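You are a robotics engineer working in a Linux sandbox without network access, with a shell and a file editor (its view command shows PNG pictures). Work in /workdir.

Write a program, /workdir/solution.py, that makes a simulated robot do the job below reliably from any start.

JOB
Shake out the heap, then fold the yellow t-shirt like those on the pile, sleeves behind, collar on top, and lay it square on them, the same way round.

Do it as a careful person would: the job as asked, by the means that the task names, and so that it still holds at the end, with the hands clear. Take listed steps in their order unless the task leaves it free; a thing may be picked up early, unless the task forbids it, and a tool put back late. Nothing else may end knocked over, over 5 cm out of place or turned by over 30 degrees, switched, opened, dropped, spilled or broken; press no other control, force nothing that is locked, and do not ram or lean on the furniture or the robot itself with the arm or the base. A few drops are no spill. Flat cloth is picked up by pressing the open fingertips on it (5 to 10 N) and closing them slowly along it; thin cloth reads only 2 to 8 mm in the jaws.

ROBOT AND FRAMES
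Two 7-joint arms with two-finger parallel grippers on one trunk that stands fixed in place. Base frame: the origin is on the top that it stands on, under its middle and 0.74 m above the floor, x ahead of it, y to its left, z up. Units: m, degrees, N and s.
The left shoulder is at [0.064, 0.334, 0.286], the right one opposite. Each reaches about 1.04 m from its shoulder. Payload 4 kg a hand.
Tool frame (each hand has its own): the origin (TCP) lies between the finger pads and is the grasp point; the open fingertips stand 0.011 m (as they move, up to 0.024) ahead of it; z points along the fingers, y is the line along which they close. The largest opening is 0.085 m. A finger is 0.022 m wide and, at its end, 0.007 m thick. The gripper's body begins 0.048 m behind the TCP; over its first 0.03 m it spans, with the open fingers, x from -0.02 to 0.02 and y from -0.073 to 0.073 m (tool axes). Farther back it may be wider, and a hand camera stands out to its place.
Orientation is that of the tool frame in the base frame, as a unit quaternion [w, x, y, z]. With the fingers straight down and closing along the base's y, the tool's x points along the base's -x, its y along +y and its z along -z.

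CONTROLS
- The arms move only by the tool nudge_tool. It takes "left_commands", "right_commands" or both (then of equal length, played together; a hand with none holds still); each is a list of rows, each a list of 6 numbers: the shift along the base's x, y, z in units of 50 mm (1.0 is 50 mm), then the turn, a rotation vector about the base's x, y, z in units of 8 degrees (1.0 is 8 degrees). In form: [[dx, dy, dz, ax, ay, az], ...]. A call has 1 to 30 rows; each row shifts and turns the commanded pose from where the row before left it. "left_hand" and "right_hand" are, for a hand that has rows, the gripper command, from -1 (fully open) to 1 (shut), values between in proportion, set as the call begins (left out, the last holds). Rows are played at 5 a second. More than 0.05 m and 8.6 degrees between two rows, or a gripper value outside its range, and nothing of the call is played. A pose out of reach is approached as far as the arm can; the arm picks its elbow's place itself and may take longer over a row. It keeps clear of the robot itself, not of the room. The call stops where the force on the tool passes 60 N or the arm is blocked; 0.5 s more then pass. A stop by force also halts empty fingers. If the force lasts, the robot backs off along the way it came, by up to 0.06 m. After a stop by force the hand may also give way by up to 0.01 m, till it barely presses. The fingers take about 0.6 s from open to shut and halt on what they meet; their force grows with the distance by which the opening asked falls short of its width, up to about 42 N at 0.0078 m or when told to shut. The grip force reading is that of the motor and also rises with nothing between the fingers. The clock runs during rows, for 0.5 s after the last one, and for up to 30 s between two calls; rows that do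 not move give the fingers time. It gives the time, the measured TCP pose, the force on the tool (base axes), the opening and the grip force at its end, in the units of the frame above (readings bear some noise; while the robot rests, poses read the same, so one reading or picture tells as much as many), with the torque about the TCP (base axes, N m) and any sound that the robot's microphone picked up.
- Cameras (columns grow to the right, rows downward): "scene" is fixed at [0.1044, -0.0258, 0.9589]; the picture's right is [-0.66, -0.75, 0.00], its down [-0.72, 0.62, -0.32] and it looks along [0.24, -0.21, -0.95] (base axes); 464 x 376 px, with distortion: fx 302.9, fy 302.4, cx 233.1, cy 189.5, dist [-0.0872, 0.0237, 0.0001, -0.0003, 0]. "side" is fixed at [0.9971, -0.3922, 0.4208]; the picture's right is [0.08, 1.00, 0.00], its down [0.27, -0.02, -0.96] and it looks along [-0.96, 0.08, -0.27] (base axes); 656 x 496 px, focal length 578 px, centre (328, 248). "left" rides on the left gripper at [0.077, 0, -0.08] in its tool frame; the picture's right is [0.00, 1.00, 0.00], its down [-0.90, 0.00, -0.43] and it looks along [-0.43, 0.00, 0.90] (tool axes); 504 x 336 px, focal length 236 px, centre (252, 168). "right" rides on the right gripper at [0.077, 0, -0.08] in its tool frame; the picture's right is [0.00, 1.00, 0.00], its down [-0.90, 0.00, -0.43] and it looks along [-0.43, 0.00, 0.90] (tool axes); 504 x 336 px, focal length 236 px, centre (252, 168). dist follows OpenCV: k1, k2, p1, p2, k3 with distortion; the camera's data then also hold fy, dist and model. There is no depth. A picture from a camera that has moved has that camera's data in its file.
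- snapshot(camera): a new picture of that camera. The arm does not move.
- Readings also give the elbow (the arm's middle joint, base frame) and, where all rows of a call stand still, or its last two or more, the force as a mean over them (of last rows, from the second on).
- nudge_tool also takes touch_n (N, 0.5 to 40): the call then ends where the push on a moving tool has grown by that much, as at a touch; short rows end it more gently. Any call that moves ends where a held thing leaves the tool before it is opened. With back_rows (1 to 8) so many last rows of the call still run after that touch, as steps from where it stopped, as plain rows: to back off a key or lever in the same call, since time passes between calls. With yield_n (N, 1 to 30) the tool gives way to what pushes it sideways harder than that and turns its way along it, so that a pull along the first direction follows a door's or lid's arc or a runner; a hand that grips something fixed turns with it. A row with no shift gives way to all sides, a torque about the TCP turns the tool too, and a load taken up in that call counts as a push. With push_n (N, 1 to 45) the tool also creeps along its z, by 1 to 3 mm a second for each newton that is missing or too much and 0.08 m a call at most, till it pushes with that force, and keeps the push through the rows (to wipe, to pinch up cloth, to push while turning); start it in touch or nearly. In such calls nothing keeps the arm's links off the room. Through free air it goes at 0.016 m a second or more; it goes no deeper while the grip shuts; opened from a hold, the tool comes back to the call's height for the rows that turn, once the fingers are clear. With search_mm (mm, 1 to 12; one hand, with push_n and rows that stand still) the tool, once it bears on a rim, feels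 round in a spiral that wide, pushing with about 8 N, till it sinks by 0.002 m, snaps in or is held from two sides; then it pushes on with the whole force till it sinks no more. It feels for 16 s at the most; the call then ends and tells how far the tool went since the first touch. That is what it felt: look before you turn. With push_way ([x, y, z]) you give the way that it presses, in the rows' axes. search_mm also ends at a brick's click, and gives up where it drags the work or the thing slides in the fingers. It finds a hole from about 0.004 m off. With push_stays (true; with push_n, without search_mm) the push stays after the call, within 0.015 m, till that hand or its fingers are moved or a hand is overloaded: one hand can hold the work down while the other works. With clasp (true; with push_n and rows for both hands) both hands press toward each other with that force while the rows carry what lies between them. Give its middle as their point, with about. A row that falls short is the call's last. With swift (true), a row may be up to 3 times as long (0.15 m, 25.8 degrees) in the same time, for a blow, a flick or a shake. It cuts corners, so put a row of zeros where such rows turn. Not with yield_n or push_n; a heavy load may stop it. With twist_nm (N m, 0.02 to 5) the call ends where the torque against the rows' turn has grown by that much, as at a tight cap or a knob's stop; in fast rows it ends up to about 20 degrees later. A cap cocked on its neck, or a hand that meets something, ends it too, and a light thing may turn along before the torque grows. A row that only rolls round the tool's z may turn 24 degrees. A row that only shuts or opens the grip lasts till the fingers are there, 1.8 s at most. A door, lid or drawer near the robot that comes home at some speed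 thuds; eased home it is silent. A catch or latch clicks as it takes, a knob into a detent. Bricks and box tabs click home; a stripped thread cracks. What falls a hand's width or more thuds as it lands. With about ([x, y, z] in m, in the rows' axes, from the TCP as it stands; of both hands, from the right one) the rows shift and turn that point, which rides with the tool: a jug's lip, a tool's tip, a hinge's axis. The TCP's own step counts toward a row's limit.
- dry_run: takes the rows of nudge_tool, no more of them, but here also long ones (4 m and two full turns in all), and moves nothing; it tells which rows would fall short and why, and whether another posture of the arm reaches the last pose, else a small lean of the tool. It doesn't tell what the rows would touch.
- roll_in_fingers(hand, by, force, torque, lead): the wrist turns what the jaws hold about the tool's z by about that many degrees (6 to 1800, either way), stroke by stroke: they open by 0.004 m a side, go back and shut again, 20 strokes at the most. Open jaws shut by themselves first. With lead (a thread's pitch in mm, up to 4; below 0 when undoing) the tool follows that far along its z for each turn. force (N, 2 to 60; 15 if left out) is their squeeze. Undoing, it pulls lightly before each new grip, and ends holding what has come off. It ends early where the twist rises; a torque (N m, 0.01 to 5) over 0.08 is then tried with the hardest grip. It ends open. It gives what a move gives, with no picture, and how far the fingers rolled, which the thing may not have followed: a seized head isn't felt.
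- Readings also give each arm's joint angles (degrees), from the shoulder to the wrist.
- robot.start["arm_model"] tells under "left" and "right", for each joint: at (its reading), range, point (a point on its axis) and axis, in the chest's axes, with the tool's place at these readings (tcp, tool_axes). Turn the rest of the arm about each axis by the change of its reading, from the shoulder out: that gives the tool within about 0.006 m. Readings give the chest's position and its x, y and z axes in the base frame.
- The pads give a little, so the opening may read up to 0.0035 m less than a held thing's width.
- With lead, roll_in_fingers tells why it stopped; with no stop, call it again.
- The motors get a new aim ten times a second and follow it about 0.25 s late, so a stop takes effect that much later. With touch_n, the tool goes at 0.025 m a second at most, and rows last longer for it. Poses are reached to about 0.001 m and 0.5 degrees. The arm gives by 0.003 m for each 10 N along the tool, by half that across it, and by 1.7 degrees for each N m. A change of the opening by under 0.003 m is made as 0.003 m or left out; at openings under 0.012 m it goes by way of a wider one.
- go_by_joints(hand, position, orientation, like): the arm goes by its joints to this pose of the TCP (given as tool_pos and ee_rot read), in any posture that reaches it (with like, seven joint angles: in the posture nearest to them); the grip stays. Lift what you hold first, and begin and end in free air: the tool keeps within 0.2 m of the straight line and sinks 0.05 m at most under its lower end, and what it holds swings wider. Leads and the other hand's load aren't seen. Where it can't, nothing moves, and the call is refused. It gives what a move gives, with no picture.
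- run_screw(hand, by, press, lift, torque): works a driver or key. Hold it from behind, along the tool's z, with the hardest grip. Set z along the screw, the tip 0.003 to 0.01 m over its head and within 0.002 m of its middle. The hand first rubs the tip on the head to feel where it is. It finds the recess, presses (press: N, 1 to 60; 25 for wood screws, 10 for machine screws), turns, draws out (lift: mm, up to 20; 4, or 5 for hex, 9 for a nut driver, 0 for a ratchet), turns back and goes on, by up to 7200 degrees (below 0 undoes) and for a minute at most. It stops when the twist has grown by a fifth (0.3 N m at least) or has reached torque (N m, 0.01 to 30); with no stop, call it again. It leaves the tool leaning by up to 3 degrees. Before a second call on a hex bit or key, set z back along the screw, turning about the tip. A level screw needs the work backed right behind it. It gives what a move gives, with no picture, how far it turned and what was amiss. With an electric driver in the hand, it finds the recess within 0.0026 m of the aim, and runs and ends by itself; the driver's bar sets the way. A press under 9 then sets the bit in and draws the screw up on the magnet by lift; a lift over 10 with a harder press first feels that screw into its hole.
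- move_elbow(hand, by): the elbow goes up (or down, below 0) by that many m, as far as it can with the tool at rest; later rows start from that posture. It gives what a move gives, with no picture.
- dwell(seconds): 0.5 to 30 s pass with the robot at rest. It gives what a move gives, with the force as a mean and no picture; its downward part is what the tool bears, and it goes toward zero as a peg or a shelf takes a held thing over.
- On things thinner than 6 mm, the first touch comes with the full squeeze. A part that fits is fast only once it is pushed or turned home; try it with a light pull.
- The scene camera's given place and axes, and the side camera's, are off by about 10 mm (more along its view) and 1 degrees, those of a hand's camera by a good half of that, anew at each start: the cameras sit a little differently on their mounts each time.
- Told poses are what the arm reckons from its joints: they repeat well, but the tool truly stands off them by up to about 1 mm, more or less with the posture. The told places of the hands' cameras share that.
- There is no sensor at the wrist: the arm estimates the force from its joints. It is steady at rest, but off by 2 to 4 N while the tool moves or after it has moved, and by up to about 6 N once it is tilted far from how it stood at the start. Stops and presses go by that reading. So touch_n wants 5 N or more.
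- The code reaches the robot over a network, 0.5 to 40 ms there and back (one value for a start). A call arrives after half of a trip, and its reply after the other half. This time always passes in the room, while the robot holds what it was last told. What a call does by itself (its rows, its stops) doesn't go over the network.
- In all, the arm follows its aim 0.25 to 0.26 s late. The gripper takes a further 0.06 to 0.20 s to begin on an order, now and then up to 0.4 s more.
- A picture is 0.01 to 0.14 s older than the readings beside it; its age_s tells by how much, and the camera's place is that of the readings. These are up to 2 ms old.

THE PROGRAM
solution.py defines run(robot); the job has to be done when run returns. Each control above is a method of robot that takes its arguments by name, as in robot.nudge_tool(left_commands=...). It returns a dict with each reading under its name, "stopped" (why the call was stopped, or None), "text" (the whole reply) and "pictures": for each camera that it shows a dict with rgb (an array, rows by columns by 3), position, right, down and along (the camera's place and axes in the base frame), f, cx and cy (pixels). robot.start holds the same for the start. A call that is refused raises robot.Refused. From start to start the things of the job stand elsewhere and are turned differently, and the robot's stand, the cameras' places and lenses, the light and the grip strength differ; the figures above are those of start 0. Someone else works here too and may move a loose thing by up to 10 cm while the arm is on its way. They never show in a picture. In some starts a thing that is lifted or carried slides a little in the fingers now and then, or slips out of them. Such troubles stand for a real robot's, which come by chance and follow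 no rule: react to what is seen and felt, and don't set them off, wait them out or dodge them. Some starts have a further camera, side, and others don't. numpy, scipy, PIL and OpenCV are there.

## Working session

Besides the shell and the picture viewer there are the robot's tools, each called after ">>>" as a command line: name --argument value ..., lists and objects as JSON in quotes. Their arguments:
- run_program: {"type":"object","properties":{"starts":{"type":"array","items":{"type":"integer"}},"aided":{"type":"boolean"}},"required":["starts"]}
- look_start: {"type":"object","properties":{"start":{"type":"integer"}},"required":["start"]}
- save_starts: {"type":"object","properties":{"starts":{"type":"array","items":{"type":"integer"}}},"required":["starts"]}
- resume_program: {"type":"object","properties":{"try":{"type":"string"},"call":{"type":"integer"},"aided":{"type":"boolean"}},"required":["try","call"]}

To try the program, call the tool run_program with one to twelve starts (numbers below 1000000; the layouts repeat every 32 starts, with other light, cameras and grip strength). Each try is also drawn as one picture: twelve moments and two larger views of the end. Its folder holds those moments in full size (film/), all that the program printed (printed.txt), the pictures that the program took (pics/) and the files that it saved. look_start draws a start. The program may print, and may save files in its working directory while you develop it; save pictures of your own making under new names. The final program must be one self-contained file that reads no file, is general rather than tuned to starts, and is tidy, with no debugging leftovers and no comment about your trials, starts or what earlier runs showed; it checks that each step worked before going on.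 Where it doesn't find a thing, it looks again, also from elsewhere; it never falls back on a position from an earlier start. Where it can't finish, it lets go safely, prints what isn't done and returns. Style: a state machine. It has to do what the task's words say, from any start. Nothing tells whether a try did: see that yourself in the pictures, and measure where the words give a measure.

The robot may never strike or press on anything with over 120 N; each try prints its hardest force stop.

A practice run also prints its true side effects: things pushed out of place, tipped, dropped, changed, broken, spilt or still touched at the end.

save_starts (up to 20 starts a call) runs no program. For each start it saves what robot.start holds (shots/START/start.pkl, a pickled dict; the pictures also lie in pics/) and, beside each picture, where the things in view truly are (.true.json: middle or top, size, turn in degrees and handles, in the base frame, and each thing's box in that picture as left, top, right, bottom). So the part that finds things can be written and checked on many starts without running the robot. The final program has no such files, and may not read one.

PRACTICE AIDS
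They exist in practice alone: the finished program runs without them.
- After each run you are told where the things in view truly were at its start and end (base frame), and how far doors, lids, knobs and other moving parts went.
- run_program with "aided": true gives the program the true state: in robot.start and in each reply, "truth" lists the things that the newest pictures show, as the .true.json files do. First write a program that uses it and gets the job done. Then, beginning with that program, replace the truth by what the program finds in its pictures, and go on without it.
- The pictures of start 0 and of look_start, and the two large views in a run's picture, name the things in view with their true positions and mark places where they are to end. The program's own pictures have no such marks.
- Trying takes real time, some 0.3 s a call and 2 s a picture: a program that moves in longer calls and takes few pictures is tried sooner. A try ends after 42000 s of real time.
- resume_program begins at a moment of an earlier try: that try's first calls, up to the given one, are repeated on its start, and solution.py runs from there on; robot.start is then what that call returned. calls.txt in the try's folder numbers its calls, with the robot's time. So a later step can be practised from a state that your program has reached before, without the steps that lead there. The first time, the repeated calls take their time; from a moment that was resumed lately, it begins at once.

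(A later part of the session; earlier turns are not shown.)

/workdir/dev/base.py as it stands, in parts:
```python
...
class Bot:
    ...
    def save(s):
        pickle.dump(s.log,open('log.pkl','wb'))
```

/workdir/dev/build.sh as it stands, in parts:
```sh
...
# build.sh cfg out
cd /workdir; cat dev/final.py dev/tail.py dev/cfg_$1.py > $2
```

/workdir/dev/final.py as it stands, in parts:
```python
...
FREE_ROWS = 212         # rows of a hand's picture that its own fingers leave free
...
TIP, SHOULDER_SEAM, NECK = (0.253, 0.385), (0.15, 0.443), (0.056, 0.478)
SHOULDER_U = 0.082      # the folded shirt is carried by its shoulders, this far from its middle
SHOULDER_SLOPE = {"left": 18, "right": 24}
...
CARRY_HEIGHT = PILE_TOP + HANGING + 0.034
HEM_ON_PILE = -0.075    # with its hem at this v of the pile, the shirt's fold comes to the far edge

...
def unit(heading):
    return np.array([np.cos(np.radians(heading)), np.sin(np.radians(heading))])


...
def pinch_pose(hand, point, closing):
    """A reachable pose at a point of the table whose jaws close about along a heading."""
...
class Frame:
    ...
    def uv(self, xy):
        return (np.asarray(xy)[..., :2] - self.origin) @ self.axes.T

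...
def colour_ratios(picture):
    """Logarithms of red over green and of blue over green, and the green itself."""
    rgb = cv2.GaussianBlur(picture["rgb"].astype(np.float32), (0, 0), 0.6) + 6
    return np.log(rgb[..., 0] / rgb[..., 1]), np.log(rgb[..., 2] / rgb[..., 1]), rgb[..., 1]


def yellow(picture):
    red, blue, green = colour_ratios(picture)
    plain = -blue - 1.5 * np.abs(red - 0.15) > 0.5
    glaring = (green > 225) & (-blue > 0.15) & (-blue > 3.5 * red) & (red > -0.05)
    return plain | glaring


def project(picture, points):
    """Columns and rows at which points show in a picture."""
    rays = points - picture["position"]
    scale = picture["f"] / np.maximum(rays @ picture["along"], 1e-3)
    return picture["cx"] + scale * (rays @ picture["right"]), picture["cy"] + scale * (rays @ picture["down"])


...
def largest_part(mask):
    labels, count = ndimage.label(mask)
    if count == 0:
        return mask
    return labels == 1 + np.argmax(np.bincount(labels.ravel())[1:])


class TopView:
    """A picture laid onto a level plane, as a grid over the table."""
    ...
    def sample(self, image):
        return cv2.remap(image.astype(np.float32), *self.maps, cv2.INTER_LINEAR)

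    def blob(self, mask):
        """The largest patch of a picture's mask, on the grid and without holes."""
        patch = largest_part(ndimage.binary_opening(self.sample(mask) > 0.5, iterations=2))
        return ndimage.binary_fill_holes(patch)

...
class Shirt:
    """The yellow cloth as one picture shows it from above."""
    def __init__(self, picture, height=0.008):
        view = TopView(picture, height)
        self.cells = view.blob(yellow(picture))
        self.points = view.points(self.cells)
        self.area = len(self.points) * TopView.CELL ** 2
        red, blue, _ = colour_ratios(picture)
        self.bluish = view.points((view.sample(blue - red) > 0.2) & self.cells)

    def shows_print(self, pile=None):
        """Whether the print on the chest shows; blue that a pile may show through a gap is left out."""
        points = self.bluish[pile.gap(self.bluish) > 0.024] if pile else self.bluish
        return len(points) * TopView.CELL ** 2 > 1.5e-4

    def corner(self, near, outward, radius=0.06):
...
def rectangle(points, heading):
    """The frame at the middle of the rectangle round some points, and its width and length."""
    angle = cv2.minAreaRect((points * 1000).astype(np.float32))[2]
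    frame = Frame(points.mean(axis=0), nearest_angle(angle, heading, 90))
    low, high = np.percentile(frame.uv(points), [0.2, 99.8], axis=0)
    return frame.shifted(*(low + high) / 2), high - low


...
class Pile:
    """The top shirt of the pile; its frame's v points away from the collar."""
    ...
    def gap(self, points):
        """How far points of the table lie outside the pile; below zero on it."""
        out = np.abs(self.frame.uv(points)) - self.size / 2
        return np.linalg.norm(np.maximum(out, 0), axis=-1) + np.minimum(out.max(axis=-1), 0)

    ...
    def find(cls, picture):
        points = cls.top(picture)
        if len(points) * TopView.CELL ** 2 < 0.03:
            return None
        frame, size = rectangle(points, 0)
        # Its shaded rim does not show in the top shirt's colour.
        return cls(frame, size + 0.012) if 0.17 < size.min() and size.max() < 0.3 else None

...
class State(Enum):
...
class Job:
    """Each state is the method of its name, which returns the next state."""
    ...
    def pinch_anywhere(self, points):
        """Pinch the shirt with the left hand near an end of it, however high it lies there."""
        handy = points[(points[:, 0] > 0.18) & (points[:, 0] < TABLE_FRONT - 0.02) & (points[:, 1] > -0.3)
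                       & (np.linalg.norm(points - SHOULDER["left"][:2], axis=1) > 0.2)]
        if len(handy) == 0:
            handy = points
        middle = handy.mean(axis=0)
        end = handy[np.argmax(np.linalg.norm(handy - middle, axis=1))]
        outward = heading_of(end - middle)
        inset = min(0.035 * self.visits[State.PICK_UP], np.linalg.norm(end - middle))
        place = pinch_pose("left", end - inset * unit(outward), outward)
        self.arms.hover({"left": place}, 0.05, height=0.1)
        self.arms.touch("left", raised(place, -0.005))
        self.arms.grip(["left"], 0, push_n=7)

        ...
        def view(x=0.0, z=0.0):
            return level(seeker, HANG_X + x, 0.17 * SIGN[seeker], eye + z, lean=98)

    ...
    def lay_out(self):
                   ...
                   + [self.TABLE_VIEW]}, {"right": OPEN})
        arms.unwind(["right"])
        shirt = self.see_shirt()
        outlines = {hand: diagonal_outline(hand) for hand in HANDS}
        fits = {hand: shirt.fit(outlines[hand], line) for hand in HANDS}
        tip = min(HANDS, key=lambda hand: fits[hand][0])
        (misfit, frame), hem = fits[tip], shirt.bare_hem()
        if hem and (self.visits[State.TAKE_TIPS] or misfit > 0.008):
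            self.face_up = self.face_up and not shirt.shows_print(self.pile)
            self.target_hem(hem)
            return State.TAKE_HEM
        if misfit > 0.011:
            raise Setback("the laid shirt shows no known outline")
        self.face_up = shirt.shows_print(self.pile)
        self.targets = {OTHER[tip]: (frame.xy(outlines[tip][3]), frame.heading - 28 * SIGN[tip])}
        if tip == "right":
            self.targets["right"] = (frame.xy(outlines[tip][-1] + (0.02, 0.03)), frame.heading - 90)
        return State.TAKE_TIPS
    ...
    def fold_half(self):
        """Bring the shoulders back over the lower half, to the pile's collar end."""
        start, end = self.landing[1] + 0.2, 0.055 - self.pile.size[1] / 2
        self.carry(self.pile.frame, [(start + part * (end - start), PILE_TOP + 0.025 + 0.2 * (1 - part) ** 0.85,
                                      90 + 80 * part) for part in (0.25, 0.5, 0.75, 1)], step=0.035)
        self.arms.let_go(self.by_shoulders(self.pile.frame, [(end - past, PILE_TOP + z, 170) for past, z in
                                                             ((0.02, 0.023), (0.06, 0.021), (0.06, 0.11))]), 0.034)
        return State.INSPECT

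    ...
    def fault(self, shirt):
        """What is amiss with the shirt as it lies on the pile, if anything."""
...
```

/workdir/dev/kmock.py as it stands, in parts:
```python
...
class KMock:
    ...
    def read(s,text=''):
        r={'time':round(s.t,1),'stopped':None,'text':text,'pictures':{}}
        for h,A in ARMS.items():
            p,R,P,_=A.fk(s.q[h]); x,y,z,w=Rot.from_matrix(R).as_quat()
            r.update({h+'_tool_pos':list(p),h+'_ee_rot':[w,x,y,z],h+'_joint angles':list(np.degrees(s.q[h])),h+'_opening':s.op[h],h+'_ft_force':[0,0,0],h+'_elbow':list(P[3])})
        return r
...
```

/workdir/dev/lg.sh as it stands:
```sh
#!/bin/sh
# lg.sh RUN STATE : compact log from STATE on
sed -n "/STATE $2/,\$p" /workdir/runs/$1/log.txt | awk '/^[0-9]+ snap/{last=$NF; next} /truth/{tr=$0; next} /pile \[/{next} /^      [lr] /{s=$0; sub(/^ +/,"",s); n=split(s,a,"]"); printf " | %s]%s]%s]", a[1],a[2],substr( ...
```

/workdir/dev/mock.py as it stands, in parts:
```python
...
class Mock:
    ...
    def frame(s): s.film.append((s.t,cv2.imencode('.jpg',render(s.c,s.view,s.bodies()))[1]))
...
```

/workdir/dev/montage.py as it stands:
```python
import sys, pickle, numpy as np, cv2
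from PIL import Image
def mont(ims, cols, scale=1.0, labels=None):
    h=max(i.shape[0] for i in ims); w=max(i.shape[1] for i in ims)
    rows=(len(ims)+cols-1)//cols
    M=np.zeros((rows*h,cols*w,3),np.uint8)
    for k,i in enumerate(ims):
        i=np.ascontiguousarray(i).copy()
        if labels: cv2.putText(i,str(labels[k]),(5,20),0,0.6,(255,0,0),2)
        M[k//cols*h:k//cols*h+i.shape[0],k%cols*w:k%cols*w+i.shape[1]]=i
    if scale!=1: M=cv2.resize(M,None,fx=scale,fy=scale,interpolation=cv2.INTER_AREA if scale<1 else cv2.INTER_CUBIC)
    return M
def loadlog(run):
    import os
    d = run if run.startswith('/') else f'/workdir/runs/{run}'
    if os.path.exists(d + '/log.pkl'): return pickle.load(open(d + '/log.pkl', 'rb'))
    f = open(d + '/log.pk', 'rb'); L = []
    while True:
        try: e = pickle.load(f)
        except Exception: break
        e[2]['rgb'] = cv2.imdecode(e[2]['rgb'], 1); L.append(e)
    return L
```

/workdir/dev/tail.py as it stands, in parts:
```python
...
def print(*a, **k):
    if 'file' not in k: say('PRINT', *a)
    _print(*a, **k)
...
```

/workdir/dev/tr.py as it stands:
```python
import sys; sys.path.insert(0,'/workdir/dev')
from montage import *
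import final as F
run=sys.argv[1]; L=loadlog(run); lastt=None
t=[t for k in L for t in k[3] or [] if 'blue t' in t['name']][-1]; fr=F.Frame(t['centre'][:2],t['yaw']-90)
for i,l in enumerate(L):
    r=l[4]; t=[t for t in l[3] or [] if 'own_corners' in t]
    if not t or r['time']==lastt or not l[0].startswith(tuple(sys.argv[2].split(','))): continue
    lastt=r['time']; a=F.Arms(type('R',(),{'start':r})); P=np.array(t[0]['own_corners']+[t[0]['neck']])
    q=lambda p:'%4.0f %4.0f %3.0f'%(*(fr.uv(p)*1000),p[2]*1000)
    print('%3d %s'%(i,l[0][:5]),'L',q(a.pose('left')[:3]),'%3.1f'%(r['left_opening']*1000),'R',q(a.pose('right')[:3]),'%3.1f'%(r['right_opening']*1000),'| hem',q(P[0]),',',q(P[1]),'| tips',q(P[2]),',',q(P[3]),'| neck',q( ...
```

```bash
cd /workdir; python3 dev/tr.py 021_start12 TAKE_SH,LAND,FOLD_H,INS; grep "STATE\|PRINT\|  > " runs/021_start12/log.txt | cut -c1-150; python3 dev/endv.py 021_start12; cp view/a.png view/c.png; sh dev/lg.sh 021_start12 LAND | grep nudge | cut -c1-130
```

```text
 30 TAKE_ L    4  -22 337 85.3 R -348  -54 370 85.3 | hem -296 -366  11 , -237 -360  17 | tips -289   -0  16 , -355   -9   9 | neck -354   90   2
 34 TAKE_ L    4  -22 337 85.3 R -348  -54 371 85.3 | hem -296 -366  11 , -237 -360  17 | tips -289   -0  16 , -355   -9   9 | neck -354   90   2
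 36 TAKE_ L -268   77  71 50.4 R -430   49  72 50.4 | hem -296 -366  11 , -237 -360  17 | tips -289   -0  16 , -355   -9   9 | neck -354   90   2
 40 TAKE_ L -268   77   7 50.4 R -429   48   7 50.4 | hem -296 -366  11 , -237 -360  17 | tips -289   -0  16 , -355   -9   9 | neck -354   90   2
 44 TAKE_ L -268   77   3 50.4 R -429   48   1 50.8 | hem -296 -366  11 , -237 -360  17 | tips -289   -0  16 , -355   -9   9 | neck -354   90   2
 48 TAKE_ L -269   76   3 4.1 R -427   48   3 4.1 | hem -296 -366  11 , -237 -360  17 | tips -291   13  16 , -360    2  10 | neck -352   88  18
 52 TAKE_ L -265   68  55 3.6 R -428   37  57 4.1 | hem -296 -365  11 , -237 -360  17 | tips -286   10  29 , -359    2  18 | neck -349   69  75
 56 TAKE_ L -241  -59 509 3.6 R -402  -90 511 4.1 | hem -334  -98  76 , -264  -95  67 | tips -231  -96 397 , -338  -78 438 | neck -321  -76 536
 60 LANDw L   82  -40 509 3.6 R  -83  -43 511 4.1 | hem    1  -62  79 ,   54  -86  68 | tips   97  -71 398 ,  -30  -94 430 | neck    0  -42 536
 64 LAND L   82  -40 509 3.6 R  -83  -43 511 4.1 | hem   -1  -66  79 ,   52  -78  67 | tips   91  -77 397 ,  -39 -100 430 | neck    0  -43 536
 65 LANDw L   83  158 275 3.6 R  -81  156 277 4.1 | hem  -12  -74  44 ,   51  -67  51 | tips   84  107 169 ,    5  138 200 | neck    1  163 300
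 70 LANDw L   82  -41 508 3.6 R  -81  -44 511 4.1 | hem   -9  -64  77 ,   49  -74  66 | tips   95  -73 394 ,  -33  -97 428 | neck    1  -43 534
 74 LANDw L   71  -37 509 3.6 R  -94  -39 511 4.1 | hem  -17  -57  77 ,   36  -64  68 | tips   71  -75 393 ,  -51  -95 429 | neck  -11  -39 535
 78 LAND L   71  -37 509 3.6 R  -93  -39 511 4.1 | hem  -14  -60  78 ,   42  -67  67 | tips   78  -72 394 ,  -46  -93 428 | neck  -11  -39 535
 79 LANDw L   67  164 275 3.6 R  -96  162 277 4.1 | hem  -32  -72  47 ,   43  -65  56 | tips   74  121 165 ,  -56  103 195 | neck  -14  169 299
 84 FOLD_ L   85  -63  67 3.6 R  -81  -67  66 4.1 | hem  -40  -74  43 ,   43  -73  49 | tips   60   -4  53 ,  -54   -9  55 | neck    2  -77  88
 88 FOLD_ L   85  -63  67 33.6 R  -80  -67  67 34.0 | hem  -39  -75  43 ,   43  -72  51 | tips   60   -3  53 ,  -55   -7  56 | neck    5  -88  73
 92 FOLD_ L   84 -123 150 33.6 R  -80 -126 151 34.0 | hem  -39  -75  43 ,   43  -73  49 | tips   60   -3  53 ,  -55   -7  56 | neck    3  -94  43
 96 INSPE L    3  -22 337 85.3 R -348  -55 444 85.3 | hem  -39  -75  43 ,   43  -73  49 | tips   60   -3  53 ,  -55   -7  56 | neck    3  -94  43
100 INSPE L    3  -21 337 85.3 R -347  -54 444 85.3 | hem  -39  -75  43 ,   43  -73  49 | tips   60   -3  53 ,  -55   -7  56 | neck    3  -94  43
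   > rectangle ('[0.389, 0.222] 6.7', array([0.2  , 0.221]))
STATE DRAW_IN t 170.5 face_up False span None grabs 0
   > body_frame ('[0.111, -0.09] -4.6', [(-102, 100), (-104, 104), (-104, 104), (-102, 104), (-102, 106), (-100, 106), (-98, 108), (-98, 110), (-98, 1
STATE TAKE_SHOULDERS t 185.2 face_up False span None grabs 0
   > rectangle ('[0.388, 0.223] 6.3', array([0.201, 0.222]))
   > body_frame ('[0.054, -0.089] -4.1', [(-93, 95), (-98, 100), (-102, 100), (-101, 99), (-99, 107), (-95, 106), (-96, 106), (-100, 107), (-99, 109),
   > end_of (np.float64(0.086), np.float64(0.4676))
   > end_of (np.float64(-0.078), np.float64(0.4698))
   > shoulder_line ('[0.522, -0.118] -4.1', np.float64(-0.0011))
STATE LAND t 208.4 face_up False span None grabs 0
   > moved None
   > hem_on_pile (array([ 0.013, -0.005]), np.float64(0.198))
STATE LAND t 222.4 face_up False span None grabs 0
   > moved None
   > hem_on_pile (array([-0.002,  0.006]), np.float64(0.198))
STATE FOLD_HALF t 227.9 face_up False span None grabs 0
STATE INSPECT t 234.2 face_up False span None grabs 0
PRINT INSPECT: it is not square.
STATE RECOVER t 242.4 face_up False span None grabs 0
PRINT halted at RECOVER
021_start12 edges off (near,far,right,left) [0.016 0.005 0.    0.   ] size [0.213 0.231] turn -4.6 neck [ 0.003 -0.094] top 0.078 mid [-0.005  0.023]
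77 LAND nudge i1 | l [0.341 0.299 0.509] [96 30 -15] 0.0036 ] | r [0.358 0.135 0.511] [96 -7 26] 0.0041 ]
85 LAND nudge i65 | l [0.538 0.323 0.275] [96 2 -18] 0.0036 ] | r [0.556 0.161 0.277] [96 -7 26] 0.0041 ]
91 LAND nudge i70 | l [0.34 0.299 0.508] [97 29 -15] 0.0036 ] | r [0.357 0.137 0.511] [97 -7 26] 0.0041 ]
96 LAND nudge i74 | l [0.346 0.288 0.509] [96 30 -14] 0.0036 ] | r [0.364 0.124 0.511] [96 -7 27] 0.0041 ]
103 LAND nudge i79 | l [0.545 0.309 0.275] [96 2 -18] 0.0036 ] | r [0.563 0.146 0.277] [97 -7 26] 0.0041 ]
109 FOLD_H nudge i84 | l [0.318 0.299 0.067] [79 -4 -3] 0.0036 ] | r [0.334 0.134 0.066] [120 -6 15] 0.0041 ]
114 FOLD_H nudge i88 | l [0.318 0.298 0.067] [79 -4 -3] 0.0336 ] | r [0.334 0.134 0.067] [120 -6 15] 0.034 []
119 FOLD_H nudge i92 | l [0.259 0.291 0.15] [78 -4 -3] 0.0336 ] | r [0.275 0.128 0.151] [120 -5 15] 0.034 []
124 INSPEC nudge i96 | l [0.368 0.222 0.337] [0 11 0] 0.0853 ] | r [0.379 -0.13 0.444] [0 5 0] 0.0853 ]
```

View /workdir/view/c.png

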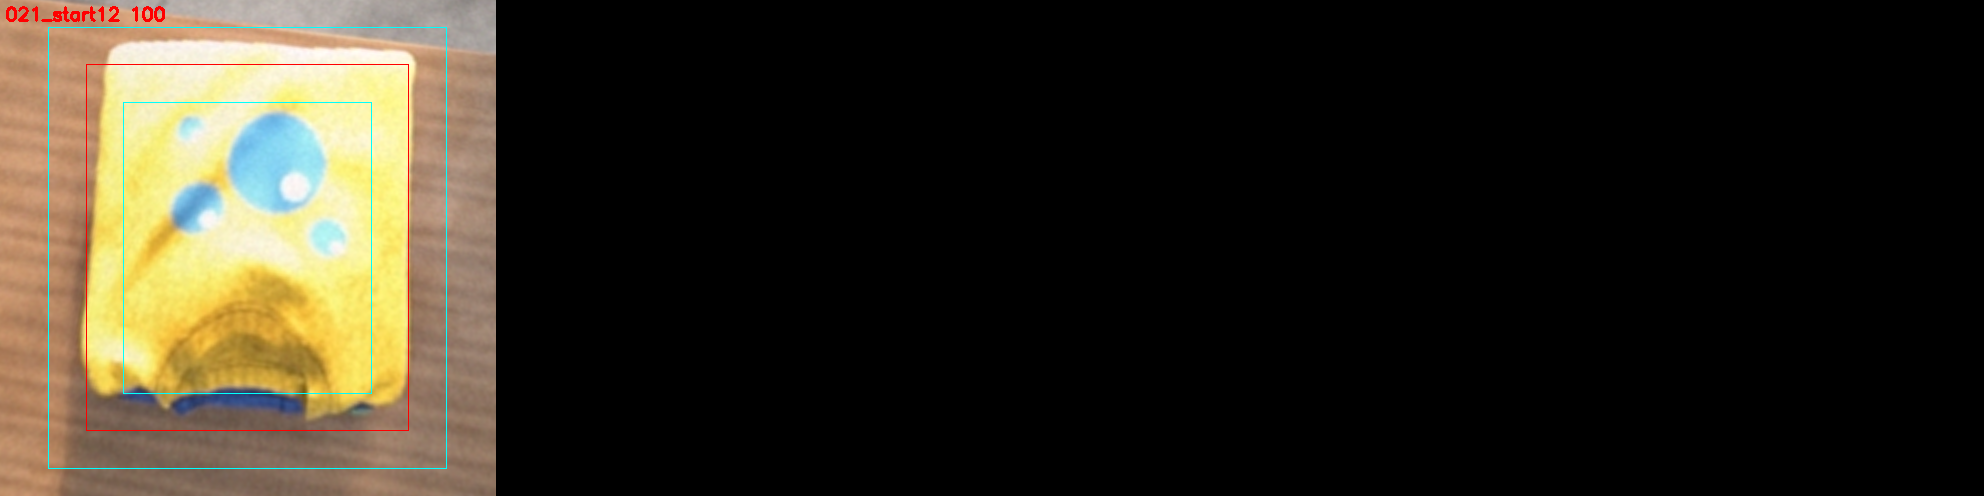

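```bash
cd /workdir; cat > dev/t9.py <<'E'
import sys; sys.path.insert(0,'/workdir/dev')
from montage import *
import final as F
L=loadlog('021_start12'); pic=L[100][2]; im=pic['rgb']; m=F.yellow(pic)
o=im.copy(); o[m]=(o[m]*0.5+[0,0,127]).astype(np.uint8)
Image.fromarray(np.hstack([cv2.resize(x[20:240,160:360],None,fx=4,fy=4,interpolation=cv2.INTER_NEAREST) for x in (im,o)])).save('view/a.png')
for r in range(44,110,4): print(r,im[r,250],im[r,290],im[r,330],m[r,250],m[r,290])
E
python3 dev/t9.py
```

```text
44 [248 244 198] [252 245 169] [182 146 120] True True
48 [253 247 212] [252 248 158] [168 134 109] False True
52 [255 249 222] [255 248 167] [171 135 111] False True
56 [251 243 199] [252 245 169] [178 143 117] True True
60 [249 245 181] [255 251 181] [164 130 108] True True
64 [252 244 157] [250 243 174] [171 137 110] True True
68 [202 217 208] [254 248 182] [160 129 107] False True
72 [118 190 236] [254 249 200] [159 127 106] False True
76 [118 198 240] [252 246 202] [168 138 117] False True
80 [123 204 241] [253 245 186] [182 152 132] False True
84 [126 209 239] [253 248 147] [169 142 125] False True
88 [132 211 239] [250 236 111] [172 143 124] False True
92 [136 217 240] [250 241 124] [170 141 125] False True
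96 [140 217 238] [249 243 143] [182 154 135] False True
100 [148 225 240] [252 246 173] [180 149 128] False True
104 [160 234 246] [255 249 185] [178 146 127] False True
108 [206 237 232] [254 246 185] [164 135 113] False True
```

View /workdir/view/a.png

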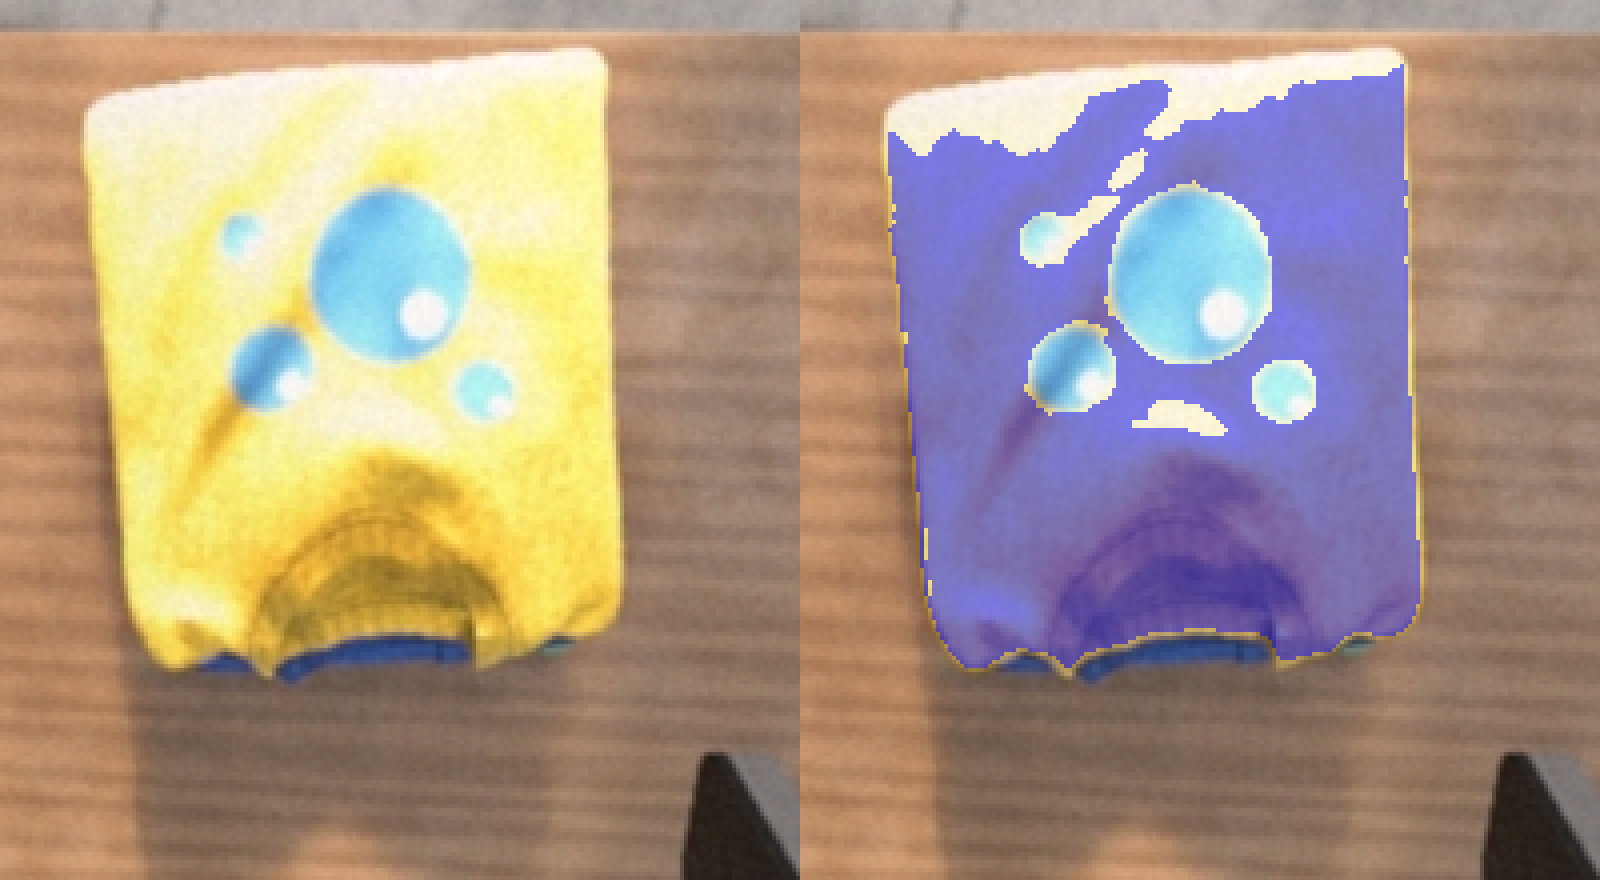

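```bash
cd /workdir; cat > dev/t9.py <<'E'
import sys,os; sys.path.insert(0,'/workdir/dev')
from montage import *
import final as F
from scipy import ndimage
def grown(pic):
    red,blue,green=F.colour_ratios(pic); m=F.yellow(pic)
    washed=(green>230)&(-blue>0.04)&(red<0.07)&(red>-0.05)
    return m,ndimage.binary_dilation(m,iterations=20,mask=washed|m)
out=[]
for run in sorted(os.listdir('runs')):
    if not run[:3].isdigit() or run<'014' or not os.path.exists(f'runs/{run}/log.pk'): continue
    L=loadlog(run); n=0
    for i,l in enumerate(L):
        if l[1] in('left','right') and not l[0].endswith('w') and not l[0].startswith(('CAL','REGR')):
            m,g=grown(l[2]); a,b=F.largest_part(m).sum(),F.largest_part(g).sum()
            if b-a>60: out.append((b-a,run,i,l[0],l[2]['rgb'],g&~m))
out.sort(key=lambda t:-t[0]); print(len(out),[(o[0],o[1],o[2]) for o in out[:30]])
ims=[]
for o in out[:16]:
    im=o[4].copy(); im[o[5]]=(255,0,255); ims.append(im)
Image.fromarray(mont(ims,4,0.9,[f'{o[1]} {o[2]} {o[3]}' for o in out[:16]])).save('view/a.png')
E
python3 dev/t9.py
```

```text
27 [(np.int64(2986), '017_start12', 165), (np.int64(1530), '021_start12', 100), (np.int64(929), '014_start1', 5), (np.int64(822), '019_start12', 92), (np.int64(810), '016_start1', 18), (np.int64(802), '020_start12', 92), (np.int64(739), '016_start1', 91), (np.int64(320), '015_start1', 17), (np.int64(258), '015_start1', 6), (np.int64(251), '016_start1', 144), (np.int64(207), '016_start19', 90), (np.int64(201), '015_start1', 9), (np.int64(193), '021_start12', 83), (np.int64(181), '015_start1', 16), (np.int64(171), '016_start1', 101), (np.int64(160), '015_start1', 13), (np.int64(159), '015_start1', 11), (np.int64(141), '015_start1', 3), (np.int64(134), '016_start1', 145), (np.int64(104), '015_start1',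 7), (np.int64(102), '016_start1', 110), (np.int64(97), '014_start1', 59), (np.int64(82), '016_start19', 108), (np.int64(77), '014_start1', 100), (np.int64(75), '014_start1', 99), (np.int64(72), '016_start19', 99), (np.int64(63), '021_start12', 69)]
```

View /workdir/view/a.png

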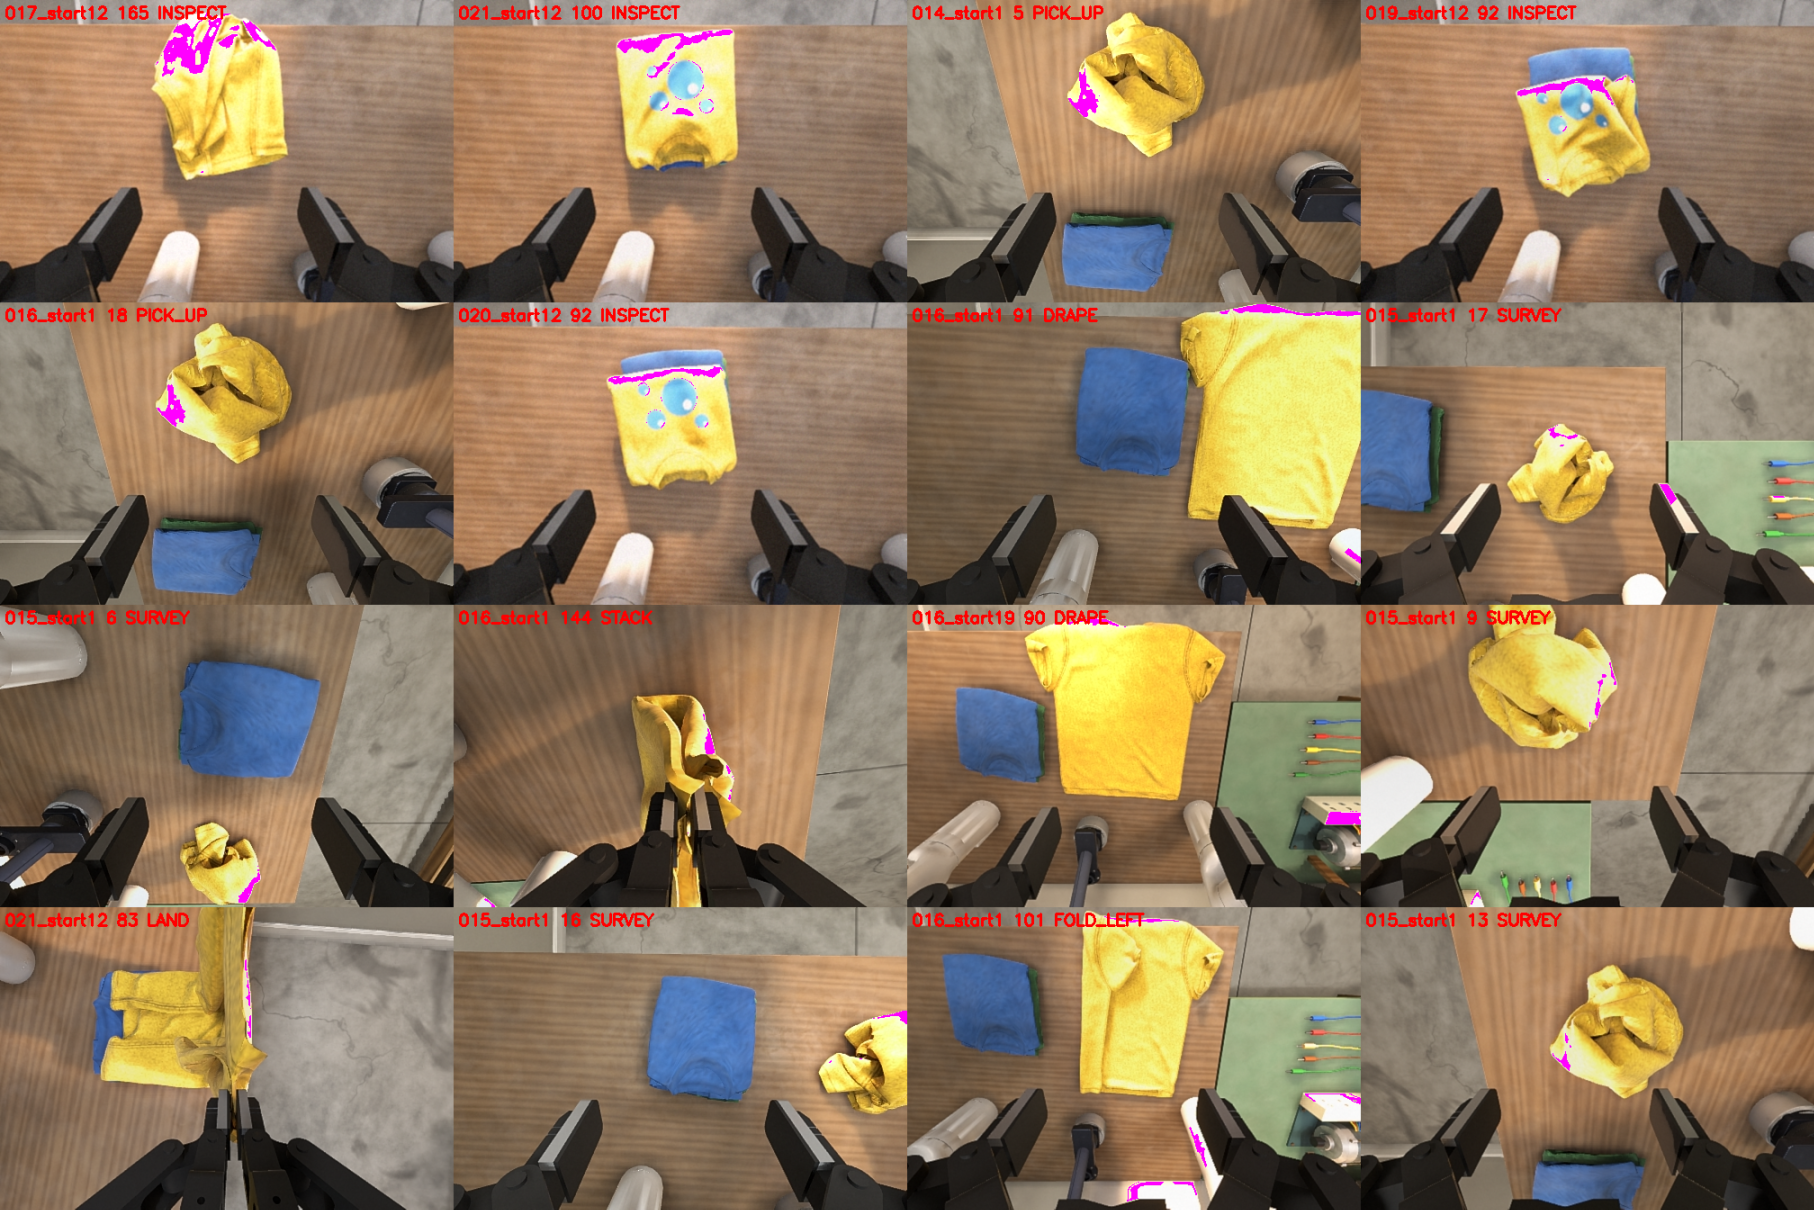

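```bash
cd /workdir; python3 - <<'E'
s=open('dev/final.py').read()
s=s.replace('''def project(picture, points):''','''def washed_out(picture):
    """Pixels clear of the fingers that are so bright that only a tinge of yellow is left."""
    red, blue, green = colour_ratios(picture)
    return (green > 230) & (blue < -0.04) & (np.abs(red - 0.01) < 0.06) & (np.indices(red.shape)[0] < FREE_ROWS)


def project(picture, points):''')
s=s.replace('''        self.cells = view.blob(yellow(picture))
''','''        cells = view.blob(yellow(picture))
        cells = ndimage.binary_dilation(cells, iterations=20, mask=cells | (view.sample(washed_out(picture)) > 0.5))
        self.cells = ndimage.binary_fill_holes(cells)
''')
s=s.replace("HEM_ON_PILE = -0.075 ","HEM_ON_PILE = -0.08  ").replace("0.055 - self.pile.size[1] / 2","0.047 - self.pile.size[1] / 2")
open('dev/final.py','w').write(s)
E
python3 dev/endv.py 021_start12; python3 - <<'E'
import sys; sys.path.insert(0,'/workdir/dev')
from montage import *
import final as F
for run in ('021_start12','017_start15','016_start1','016_start20','020_start12','019_start12','016_start19'):
    L=loadlog(run); pile=[p for p in (F.Pile.find(l[2]) for l in L if l[0] in('TAKE_SHOULDERS','DRAPE') and l[1]=='left') if p][0]
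    sh=F.Shirt([l for l in L if l[0]=='INSPECT' and l[1]=='left'][-1][2],0.049); j=F.Job.__new__(F.Job); j.pile=pile
    low,high=np.percentile(pile.frame.uv(sh.points),[0.2,99.8],axis=0)
    print(run,j.fault(sh),pile.size.round(3),round(sh.area/np.prod(high-low),3),round(sh.area/np.prod(F.rectangle(sh.points,0)[1]),3))
E
grep "STATE\|PRINT\|> fit\|bare_hem\|body_frame\|cuff\|snap right  idx" runs/017_start5/log.txt | cut -c1-220 | sed -n '8,200p' | grep -v "^[0-9]* snap" | head -70
```

```text
021_start12 edges off (near,far,right,left) [ 0.017  0.012  0.    -0.   ] size [0.211 0.237] turn -3.1 neck [ 0.003 -0.094] top 0.078 mid [-0.005  0.023]
021_start12 None [0.213 0.234] 0.949 0.963
017_start15 None [0.215 0.24 ] 0.908 0.941
016_start1 None [0.216 0.24 ] 0.965 0.965
016_start20 None [0.216 0.24 ] 0.911 0.91
020_start12 its edges are off those of the pile [0.213 0.233] 0.943 0.945
019_start12 its edges are off those of the pile [0.213 0.233] 0.791 0.832
016_start19 the front with the collar is not on top [0.212 0.237] 0.86 0.862
STATE PICK_UP t 21.0 face_up False span None grabs 0
STATE REGRASP t 38.2 face_up False span None grabs 0
STATE REGRASP t 50.8 face_up False span None grabs 1
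STATE LAY_OUT t 66.7 face_up False span 0.47516258346065227 grabs 2
   > fit (np.float64(0.0086), '[0.122, -0.128] 18.0', 'print', 53)
   > fit (np.float64(0.0144), '[0.129, -0.017] -18.0', 'print', 53)
   > bare_hem None
STATE TAKE_TIPS t 79.1 face_up True span 0.47516258346065227 grabs 2
STATE LAY_OUT t 87.3 face_up True span 0.4 grabs 2
   > fit (np.float64(0.0107), '[0.189, -0.11] -12.0', 'print', 20)
   > fit (np.float64(0.019), '[0.17, -0.131] 18.0', 'print', 20)
   > bare_hem [0.475, -0.095] 15.8
STATE TAKE_HEM t 99.5 face_up True span 0.4 grabs 2
STATE TURN_OVER t 111.4 face_up True span 0.306 grabs 2
STATE TAKE_HEM t 123.2 face_up False span 0.306 grabs 2
STATE DRAPE t 138.4 face_up False span 0.306 grabs 2
   > body_frame ('[0.119, -0.096] 0.8', [(-178, 175), (-177, 174), (-176, 175), (-174, 173), (-173, 176), (-172, 176), (-192, 245), (-209, 264), (-200, 194)], 'print', 1033)
   > cuff [0.261 0.345]
   > cuff [0.214 0.384]
STATE TAKE_TIPS t 154.1 face_up True span 0.306 grabs 2
STATE LAY_OUT t 163.6 face_up True span 0.46 grabs 2
   > fit (np.float64(0.0107), '[0.196, -0.135] -18.0', 'print', 0)
   > fit (np.float64(0.012), '[0.19, -0.161] 18.0', 'print', 0)
   > bare_hem [0.487, -0.146] 2.8
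STATE TAKE_HEM t 174.6 face_up True span 0.46 grabs 2
STATE TURN_OVER t 188.1 face_up True span 0.306 grabs 2
STATE TAKE_HEM t 201.3 face_up False span 0.306 grabs 2
STATE DRAPE t 222.1 face_up False span 0.306 grabs 2
   > body_frame ('[0.114, -0.096] -2.0', [(-177, 176), (-175, 174), (-173, 176), (-176, 176), (-176, 176), (-176, 173), (-198, 201), (-219, 223), (-185, 200), (-59, 66)], 'print', 0)
   > cuff [0.223 0.37 ]
   > cuff [0.219 0.37 ]
STATE FOLD_LEFT t 238.4 face_up False span 0.306 grabs 2
   > body_frame ('[0.114, -0.096] -2.0', [(-177, 176), (-175, 174), (-173, 176), (-176, 176), (-176, 176), (-176, 173), (-198, 201), (-219, 223), (-185, 200), (-59, 66)], 'print', 0)
   > cuff [0.223 0.37 ]
   > body_frame ('[0.109, -0.122] -1.9', [(-137, 134), (-137, 138), (-140, 140), (-138, 139), (-140, 139), (-141, 139), (-165, 138), (-179, 142), (-156, 144), (-28, 109)], 'print', 0)
STATE FOLD_RIGHT t 260.6 face_up False span 0.306 grabs 2
PRINT halted at FOLD_RIGHT
```

```bash
cd /workdir; python3 dev/ort.py 5 480 0.0 0.68 -0.48 0.3 017_start5:LAY_OUT,DRAPE,TURN_OVER
```

```text
(no output)
```

View /workdir/view/a.png

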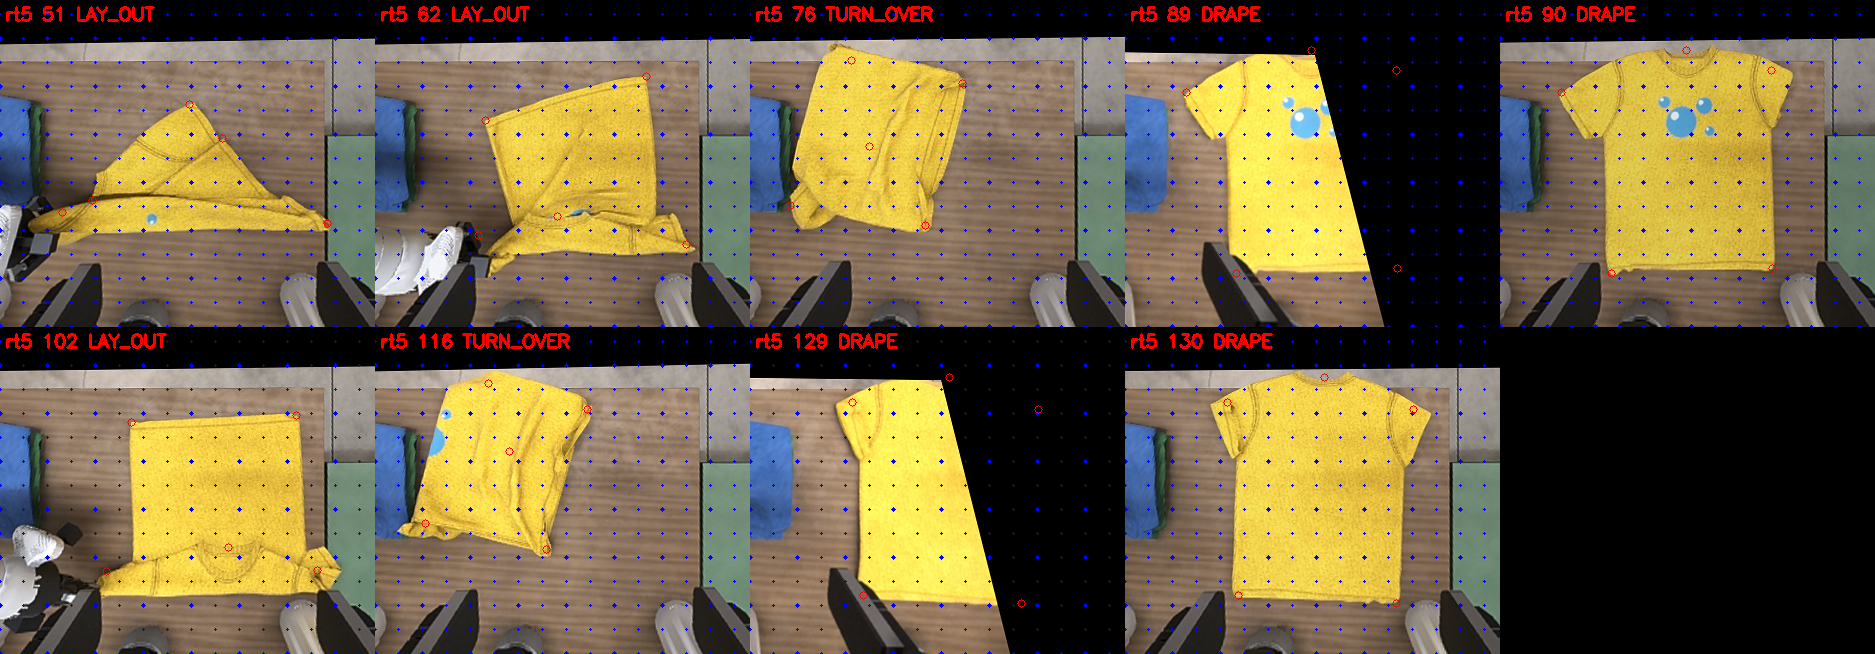

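```bash
cd /workdir; for r in runs/01[4-7]_*; do echo -n "${r#runs/}: "; awk '/^STATE/{s=$2; if(s=="TURN_OVER"||s=="RECOVER"||s=="TAKE_TIPS"||s=="TAKE_HEM")printf "%s ", substr(s,1,8); n=0} /> fit/{n++; f=$3; gsub(/[^0-9.]/,"",f); sub(/^\.64/,"",f); if(n==1)printf "[%s ",f; else printf "%s p%s] ",f,$NF} /> body_frame/&&s=="DRAPE"{printf "DRAPE(p%s ",$NF}' $r/log.txt; echo; done; grep -L "snap side" runs/01[67]*/log.txt
```

```text
014_start0: [0.0146 0.0033 p0)] 0.0189 p0)] TAKE_TIP [0.003 0.0196 p0)] 0.0167 p0)] TAKE_HEM DRAPE(p0) RECOVER RECOVER 
014_start1: [0.0223 0.0165 p0)] 0.0064 p0)] TAKE_TIP [0.0033 0.0173 p48)] 0.0132 p48)] TAKE_HEM DRAPE(p0) RECOVER 
014_start10: [0.0207 0.0188 p0)] 0.0061 p0)] TAKE_TIP [0.002 0.013 p0)] 0.0104 p0)] TAKE_HEM DRAPE(p0) 
014_start19: [0.0254 0.0177 p24)] 0.0195 p24)] RECOVER [0.0214 0.0182 p0)] 0.003 p0)] TAKE_TIP [0.0052 0.017 p0)] 0.01 p0)] TAKE_HEM DRAPE(p0) RECOVER 
014_start2: [0.0198 0.0191 p0)] 0.0034 p0)] TAKE_TIP [0.0019 0.0166 p0)] 0.0166 p0)] TAKE_HEM DRAPE(p0) 
014_start3: [0.0237 0.0187 p32)] 0.0056 p32)] TAKE_TIP [0.0185 0.0204 p211)] 0.0145 p211)] RECOVER [0.024 0.0176 p28)] 0.0177 p28)] RECOVER 
015_start0: 
015_start1: 
015_start10: 
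015_start12: 
015_start19: 
015_start2: 
015_start3: 
015_start9: 
016_start0: [0.025 0.0158 p0)] 0.0149 p0)] RECOVER [0.0264 0.0269 p0)] 0.0218 p0)] RECOVER [0.0219 0.0141 p90)] 0.0149 p90)] RECOVER 
016_start1: [0.015 0.0201 p0)] 0.0035 p0)] TAKE_TIP [0.0023 0.0136 p0)] 0.0136 p0)] TAKE_HEM DRAPE(p0) 
016_start11: [0.0238 0.0072 p0)] 0.0137 p0)] TAKE_TIP RECOVER [0.0243 0.0094 p0)] 0.0172 p0)] TAKE_TIP [0.0025 0.0158 p382)] 0.0184 p382)] TAKE_HEM DRAPE(p0) RECOVER 
016_start19: [0.0153 0.0194 p0)] 0.0029 p0)] TAKE_TIP [0.0027 0.0122 p0)] 0.0108 p0)] TAKE_HEM DRAPE(p0) RECOVER 
016_start20: [0.0203 0.0061 p0)] 0.0189 p0)] TAKE_TIP [0.0028 0.0144 p0)] 0.015 p0)] TAKE_HEM DRAPE(p0) 
016_start4: [0.0241 0.017 p19)] 0.0093 p19)] TAKE_TIP [0.0152 0.0222 p273)] 0.0116 p273)] RECOVER [0.023 0.0178 p0)] 0.0045 p0)] TAKE_TIP [0.0171 0.0214 p168)] 0.0118 p168)] RECOVER [0.0232 0.0178 p0)] 0.0046 p0)] TAKE_TIP [0.0178 0.0204 p107)] 0.012 p107)] RECOVER 
017_start12: [0.0202 0.003 p0)] TAKE_TIP [0.0104 0.0124 p0)] TAKE_HEM DRAPE(p0) RECOVER 
017_start13: [0.0038 0.0182 p0)] TAKE_TIP [0.0183 0.0178 p0)] TAKE_HEM DRAPE(p0) RECOVER 
017_start15: [0.0044 0.0196 p0)] TAKE_TIP [0.0137 0.0167 p0)] TAKE_HEM DRAPE(p0) 
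017_start18: [0.0106 0.0177 p0)] TAKE_TIP [0.01 0.0181 p260)] TAKE_HEM TURN_OVE TAKE_HEM DRAPE(p1037) TAKE_TIP [0.0111 0.012 p0)] TAKE_HEM TURN_OVE TAKE_HEM 
017_start23: [0.02 0.0027 p0)] TAKE_TIP [0.021 0.021 p0)] TAKE_HEM DRAPE(p0) RECOVER 
017_start5: [0.0086 0.0144 p53)] TAKE_TIP [0.0107 0.019 p20)] TAKE_HEM TURN_OVE TAKE_HEM DRAPE(p1033) TAKE_TIP [0.0107 0.012 p0)] TAKE_HEM TURN_OVE TAKE_HEM DRAPE(p0) 
017_start6: [0.0114 0.0165 p0)] RECOVER [0.0052 0.0166 p0)] TAKE_TIP [0.0099 0.0159 p133)] TAKE_HEM 
```

```bash
cd /workdir; python3 - <<'E'
s=open('dev/final.py').read()
s=s.replace('''    def shows_print(self, pile=None):
        """Whether the print on the chest shows; blue that a pile may show through a gap is left out."""
        points = self.bluish[pile.gap(self.bluish) > 0.024] if pile else self.bluish
        return len(points) * TopView.CELL ** 2 > 1.5e-4
''','''    def shows_print(self, pile=None, part=0.25):
        """Whether a part of the print on the chest shows; blue that a pile may show through a gap is left out."""
        points = self.bluish[pile.gap(self.bluish) > 0.024] if pile else self.bluish
        return len(points) * TopView.CELL ** 2 > part * PRINT_AREA
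''')
s=s.replace("self.face_up and not shirt.shows_print(self.pile)\n","self.face_up and not shirt.shows_print(self.pile, 0.035)\n")
s=s.replace('''SHOULDER_U = 0.082 ''','''PRINT_AREA = 0.004      # of the blue dots on its chest
SHOULDER_U = 0.082 ''')
s=s.replace('''        inset = min(0.035 * self.visits[State.PICK_UP], np.linalg.norm(end - middle))
        place = pinch_pose("left", end - inset * unit(outward), outward)
''','''        inset = min(0.035 * self.visits[State.PICK_UP], np.linalg.norm(end - middle))
        # On the pile it is taken in the middle, where it is too thick for the jaws to catch the shirt below.
        place = pinch_pose("left", middle if self.pile.gap(end) < 0.03 else end - inset * unit(outward), outward)
''')
open('dev/final.py','w').write(s)
E
grep -n "def capture" -A22 dev/mock.py | head -60; grep -n "def cam" -A10 dev/mock.py | head -30; ls shots | wc -l; ls shots | head -70 | tr '\n' ' '
```

```text
46:    def capture(s,h):
47-        p,R=s.fk(h); L=(s.c.x[:,:3]-p)@R; w=s.w[h]; z=tipz(w)
48-        low=s.c.x[:,2]<0.06; pressed=s.pressed.get(h)
49-        m=(np.abs(L[:,0])<0.013)&(np.abs(L[:,1])<w/2+0.005)&(L[:,2]>-0.03)&(L[:,2]<z+(0.02 if pressed else 0.002))&(s.c.att<0)
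50-        if not m.any(): return
51-        L0=L[m]; L1=L0.copy(); y=L0[:,1]; mid=(y.max()+y.min())/2; half=(y.max()-y.min())/2
52-        L1[:,1]=np.sign(y-mid)*0.001
53-        if pressed: L1[:,2]=0.022-(half-np.abs(y-mid))+np.minimum(L0[:,2]-L0[:,2].max(),0)
54-        s.hold[h]=[np.where(m)[0],L0,L1,w,min(0.01,0.0015+0.0003*m.sum())]; s.c.att[m]=HS.index(h); s.c.ap[m]=s.c.x[m]
55-    def run(s,goal,T,speed=0.14):
56-        n=int(round(T*100)); a={h:s.fk(h) for h in HS}
57-        for h,(p,R) in goal.items(): s.q[h]=ARMS[h].step(s.q[h],p,R,iters=6)
58-        b={h:s.fk(h) for h in HS}; rv={h:Rot.from_matrix(b[h][1]@a[h][1].T).as_rotvec() for h in HS}; F=0
59-        for i in range(n):
60-            for h in HS:
61-                H=s.hold[h]; lo=H[4] if H else 0; to=max(s.wc[h],lo); s.w[h]+=np.clip(to-s.w[h],-speed*0.01,0.0014)
62-                if H and s.wc[h]>0.012 and s.w[h]>lo+0.006: s.c.att[H[0]]=-1; s.hold[h]=H=None
63-                if H:
64-                    t=(i+1)/n; ang=np.linalg.norm(rv[h]); R=rodr(rv[h]/max(ang,1e-9),ang*t)@a[h][1]; p=a[h][0]+(b[h][0]-a[h][0])*t
65-                    s.sm[h]=(p,R) if h not in s.sm else (s.sm[h][0]*0.88+0.12*p,s.sm[h][1]*0.88+0.12*R); p,R=s.sm[h]
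66-                    f=np.clip((H[3]-s.w[h])/max(H[3]-lo,1e-6),0,1) if s.wc[h]<=0.012 else 1
67-                    X=(H[1]+(H[2]-H[1])*f)@R.T+p; X[:,2]=np.maximum(X[:,2],0.001); s.c.av[H[0],:3]=(X-s.c.ap[H[0],:3])/20; s.sleep=0
68-                else: s.sm.pop(h,None)
32
0 1 10 11 12 13 14 15 16 17 18 19 2 20 21 22 23 24 25 26 27 28 29 3 30 31 4 5 6 7 8 9 
```

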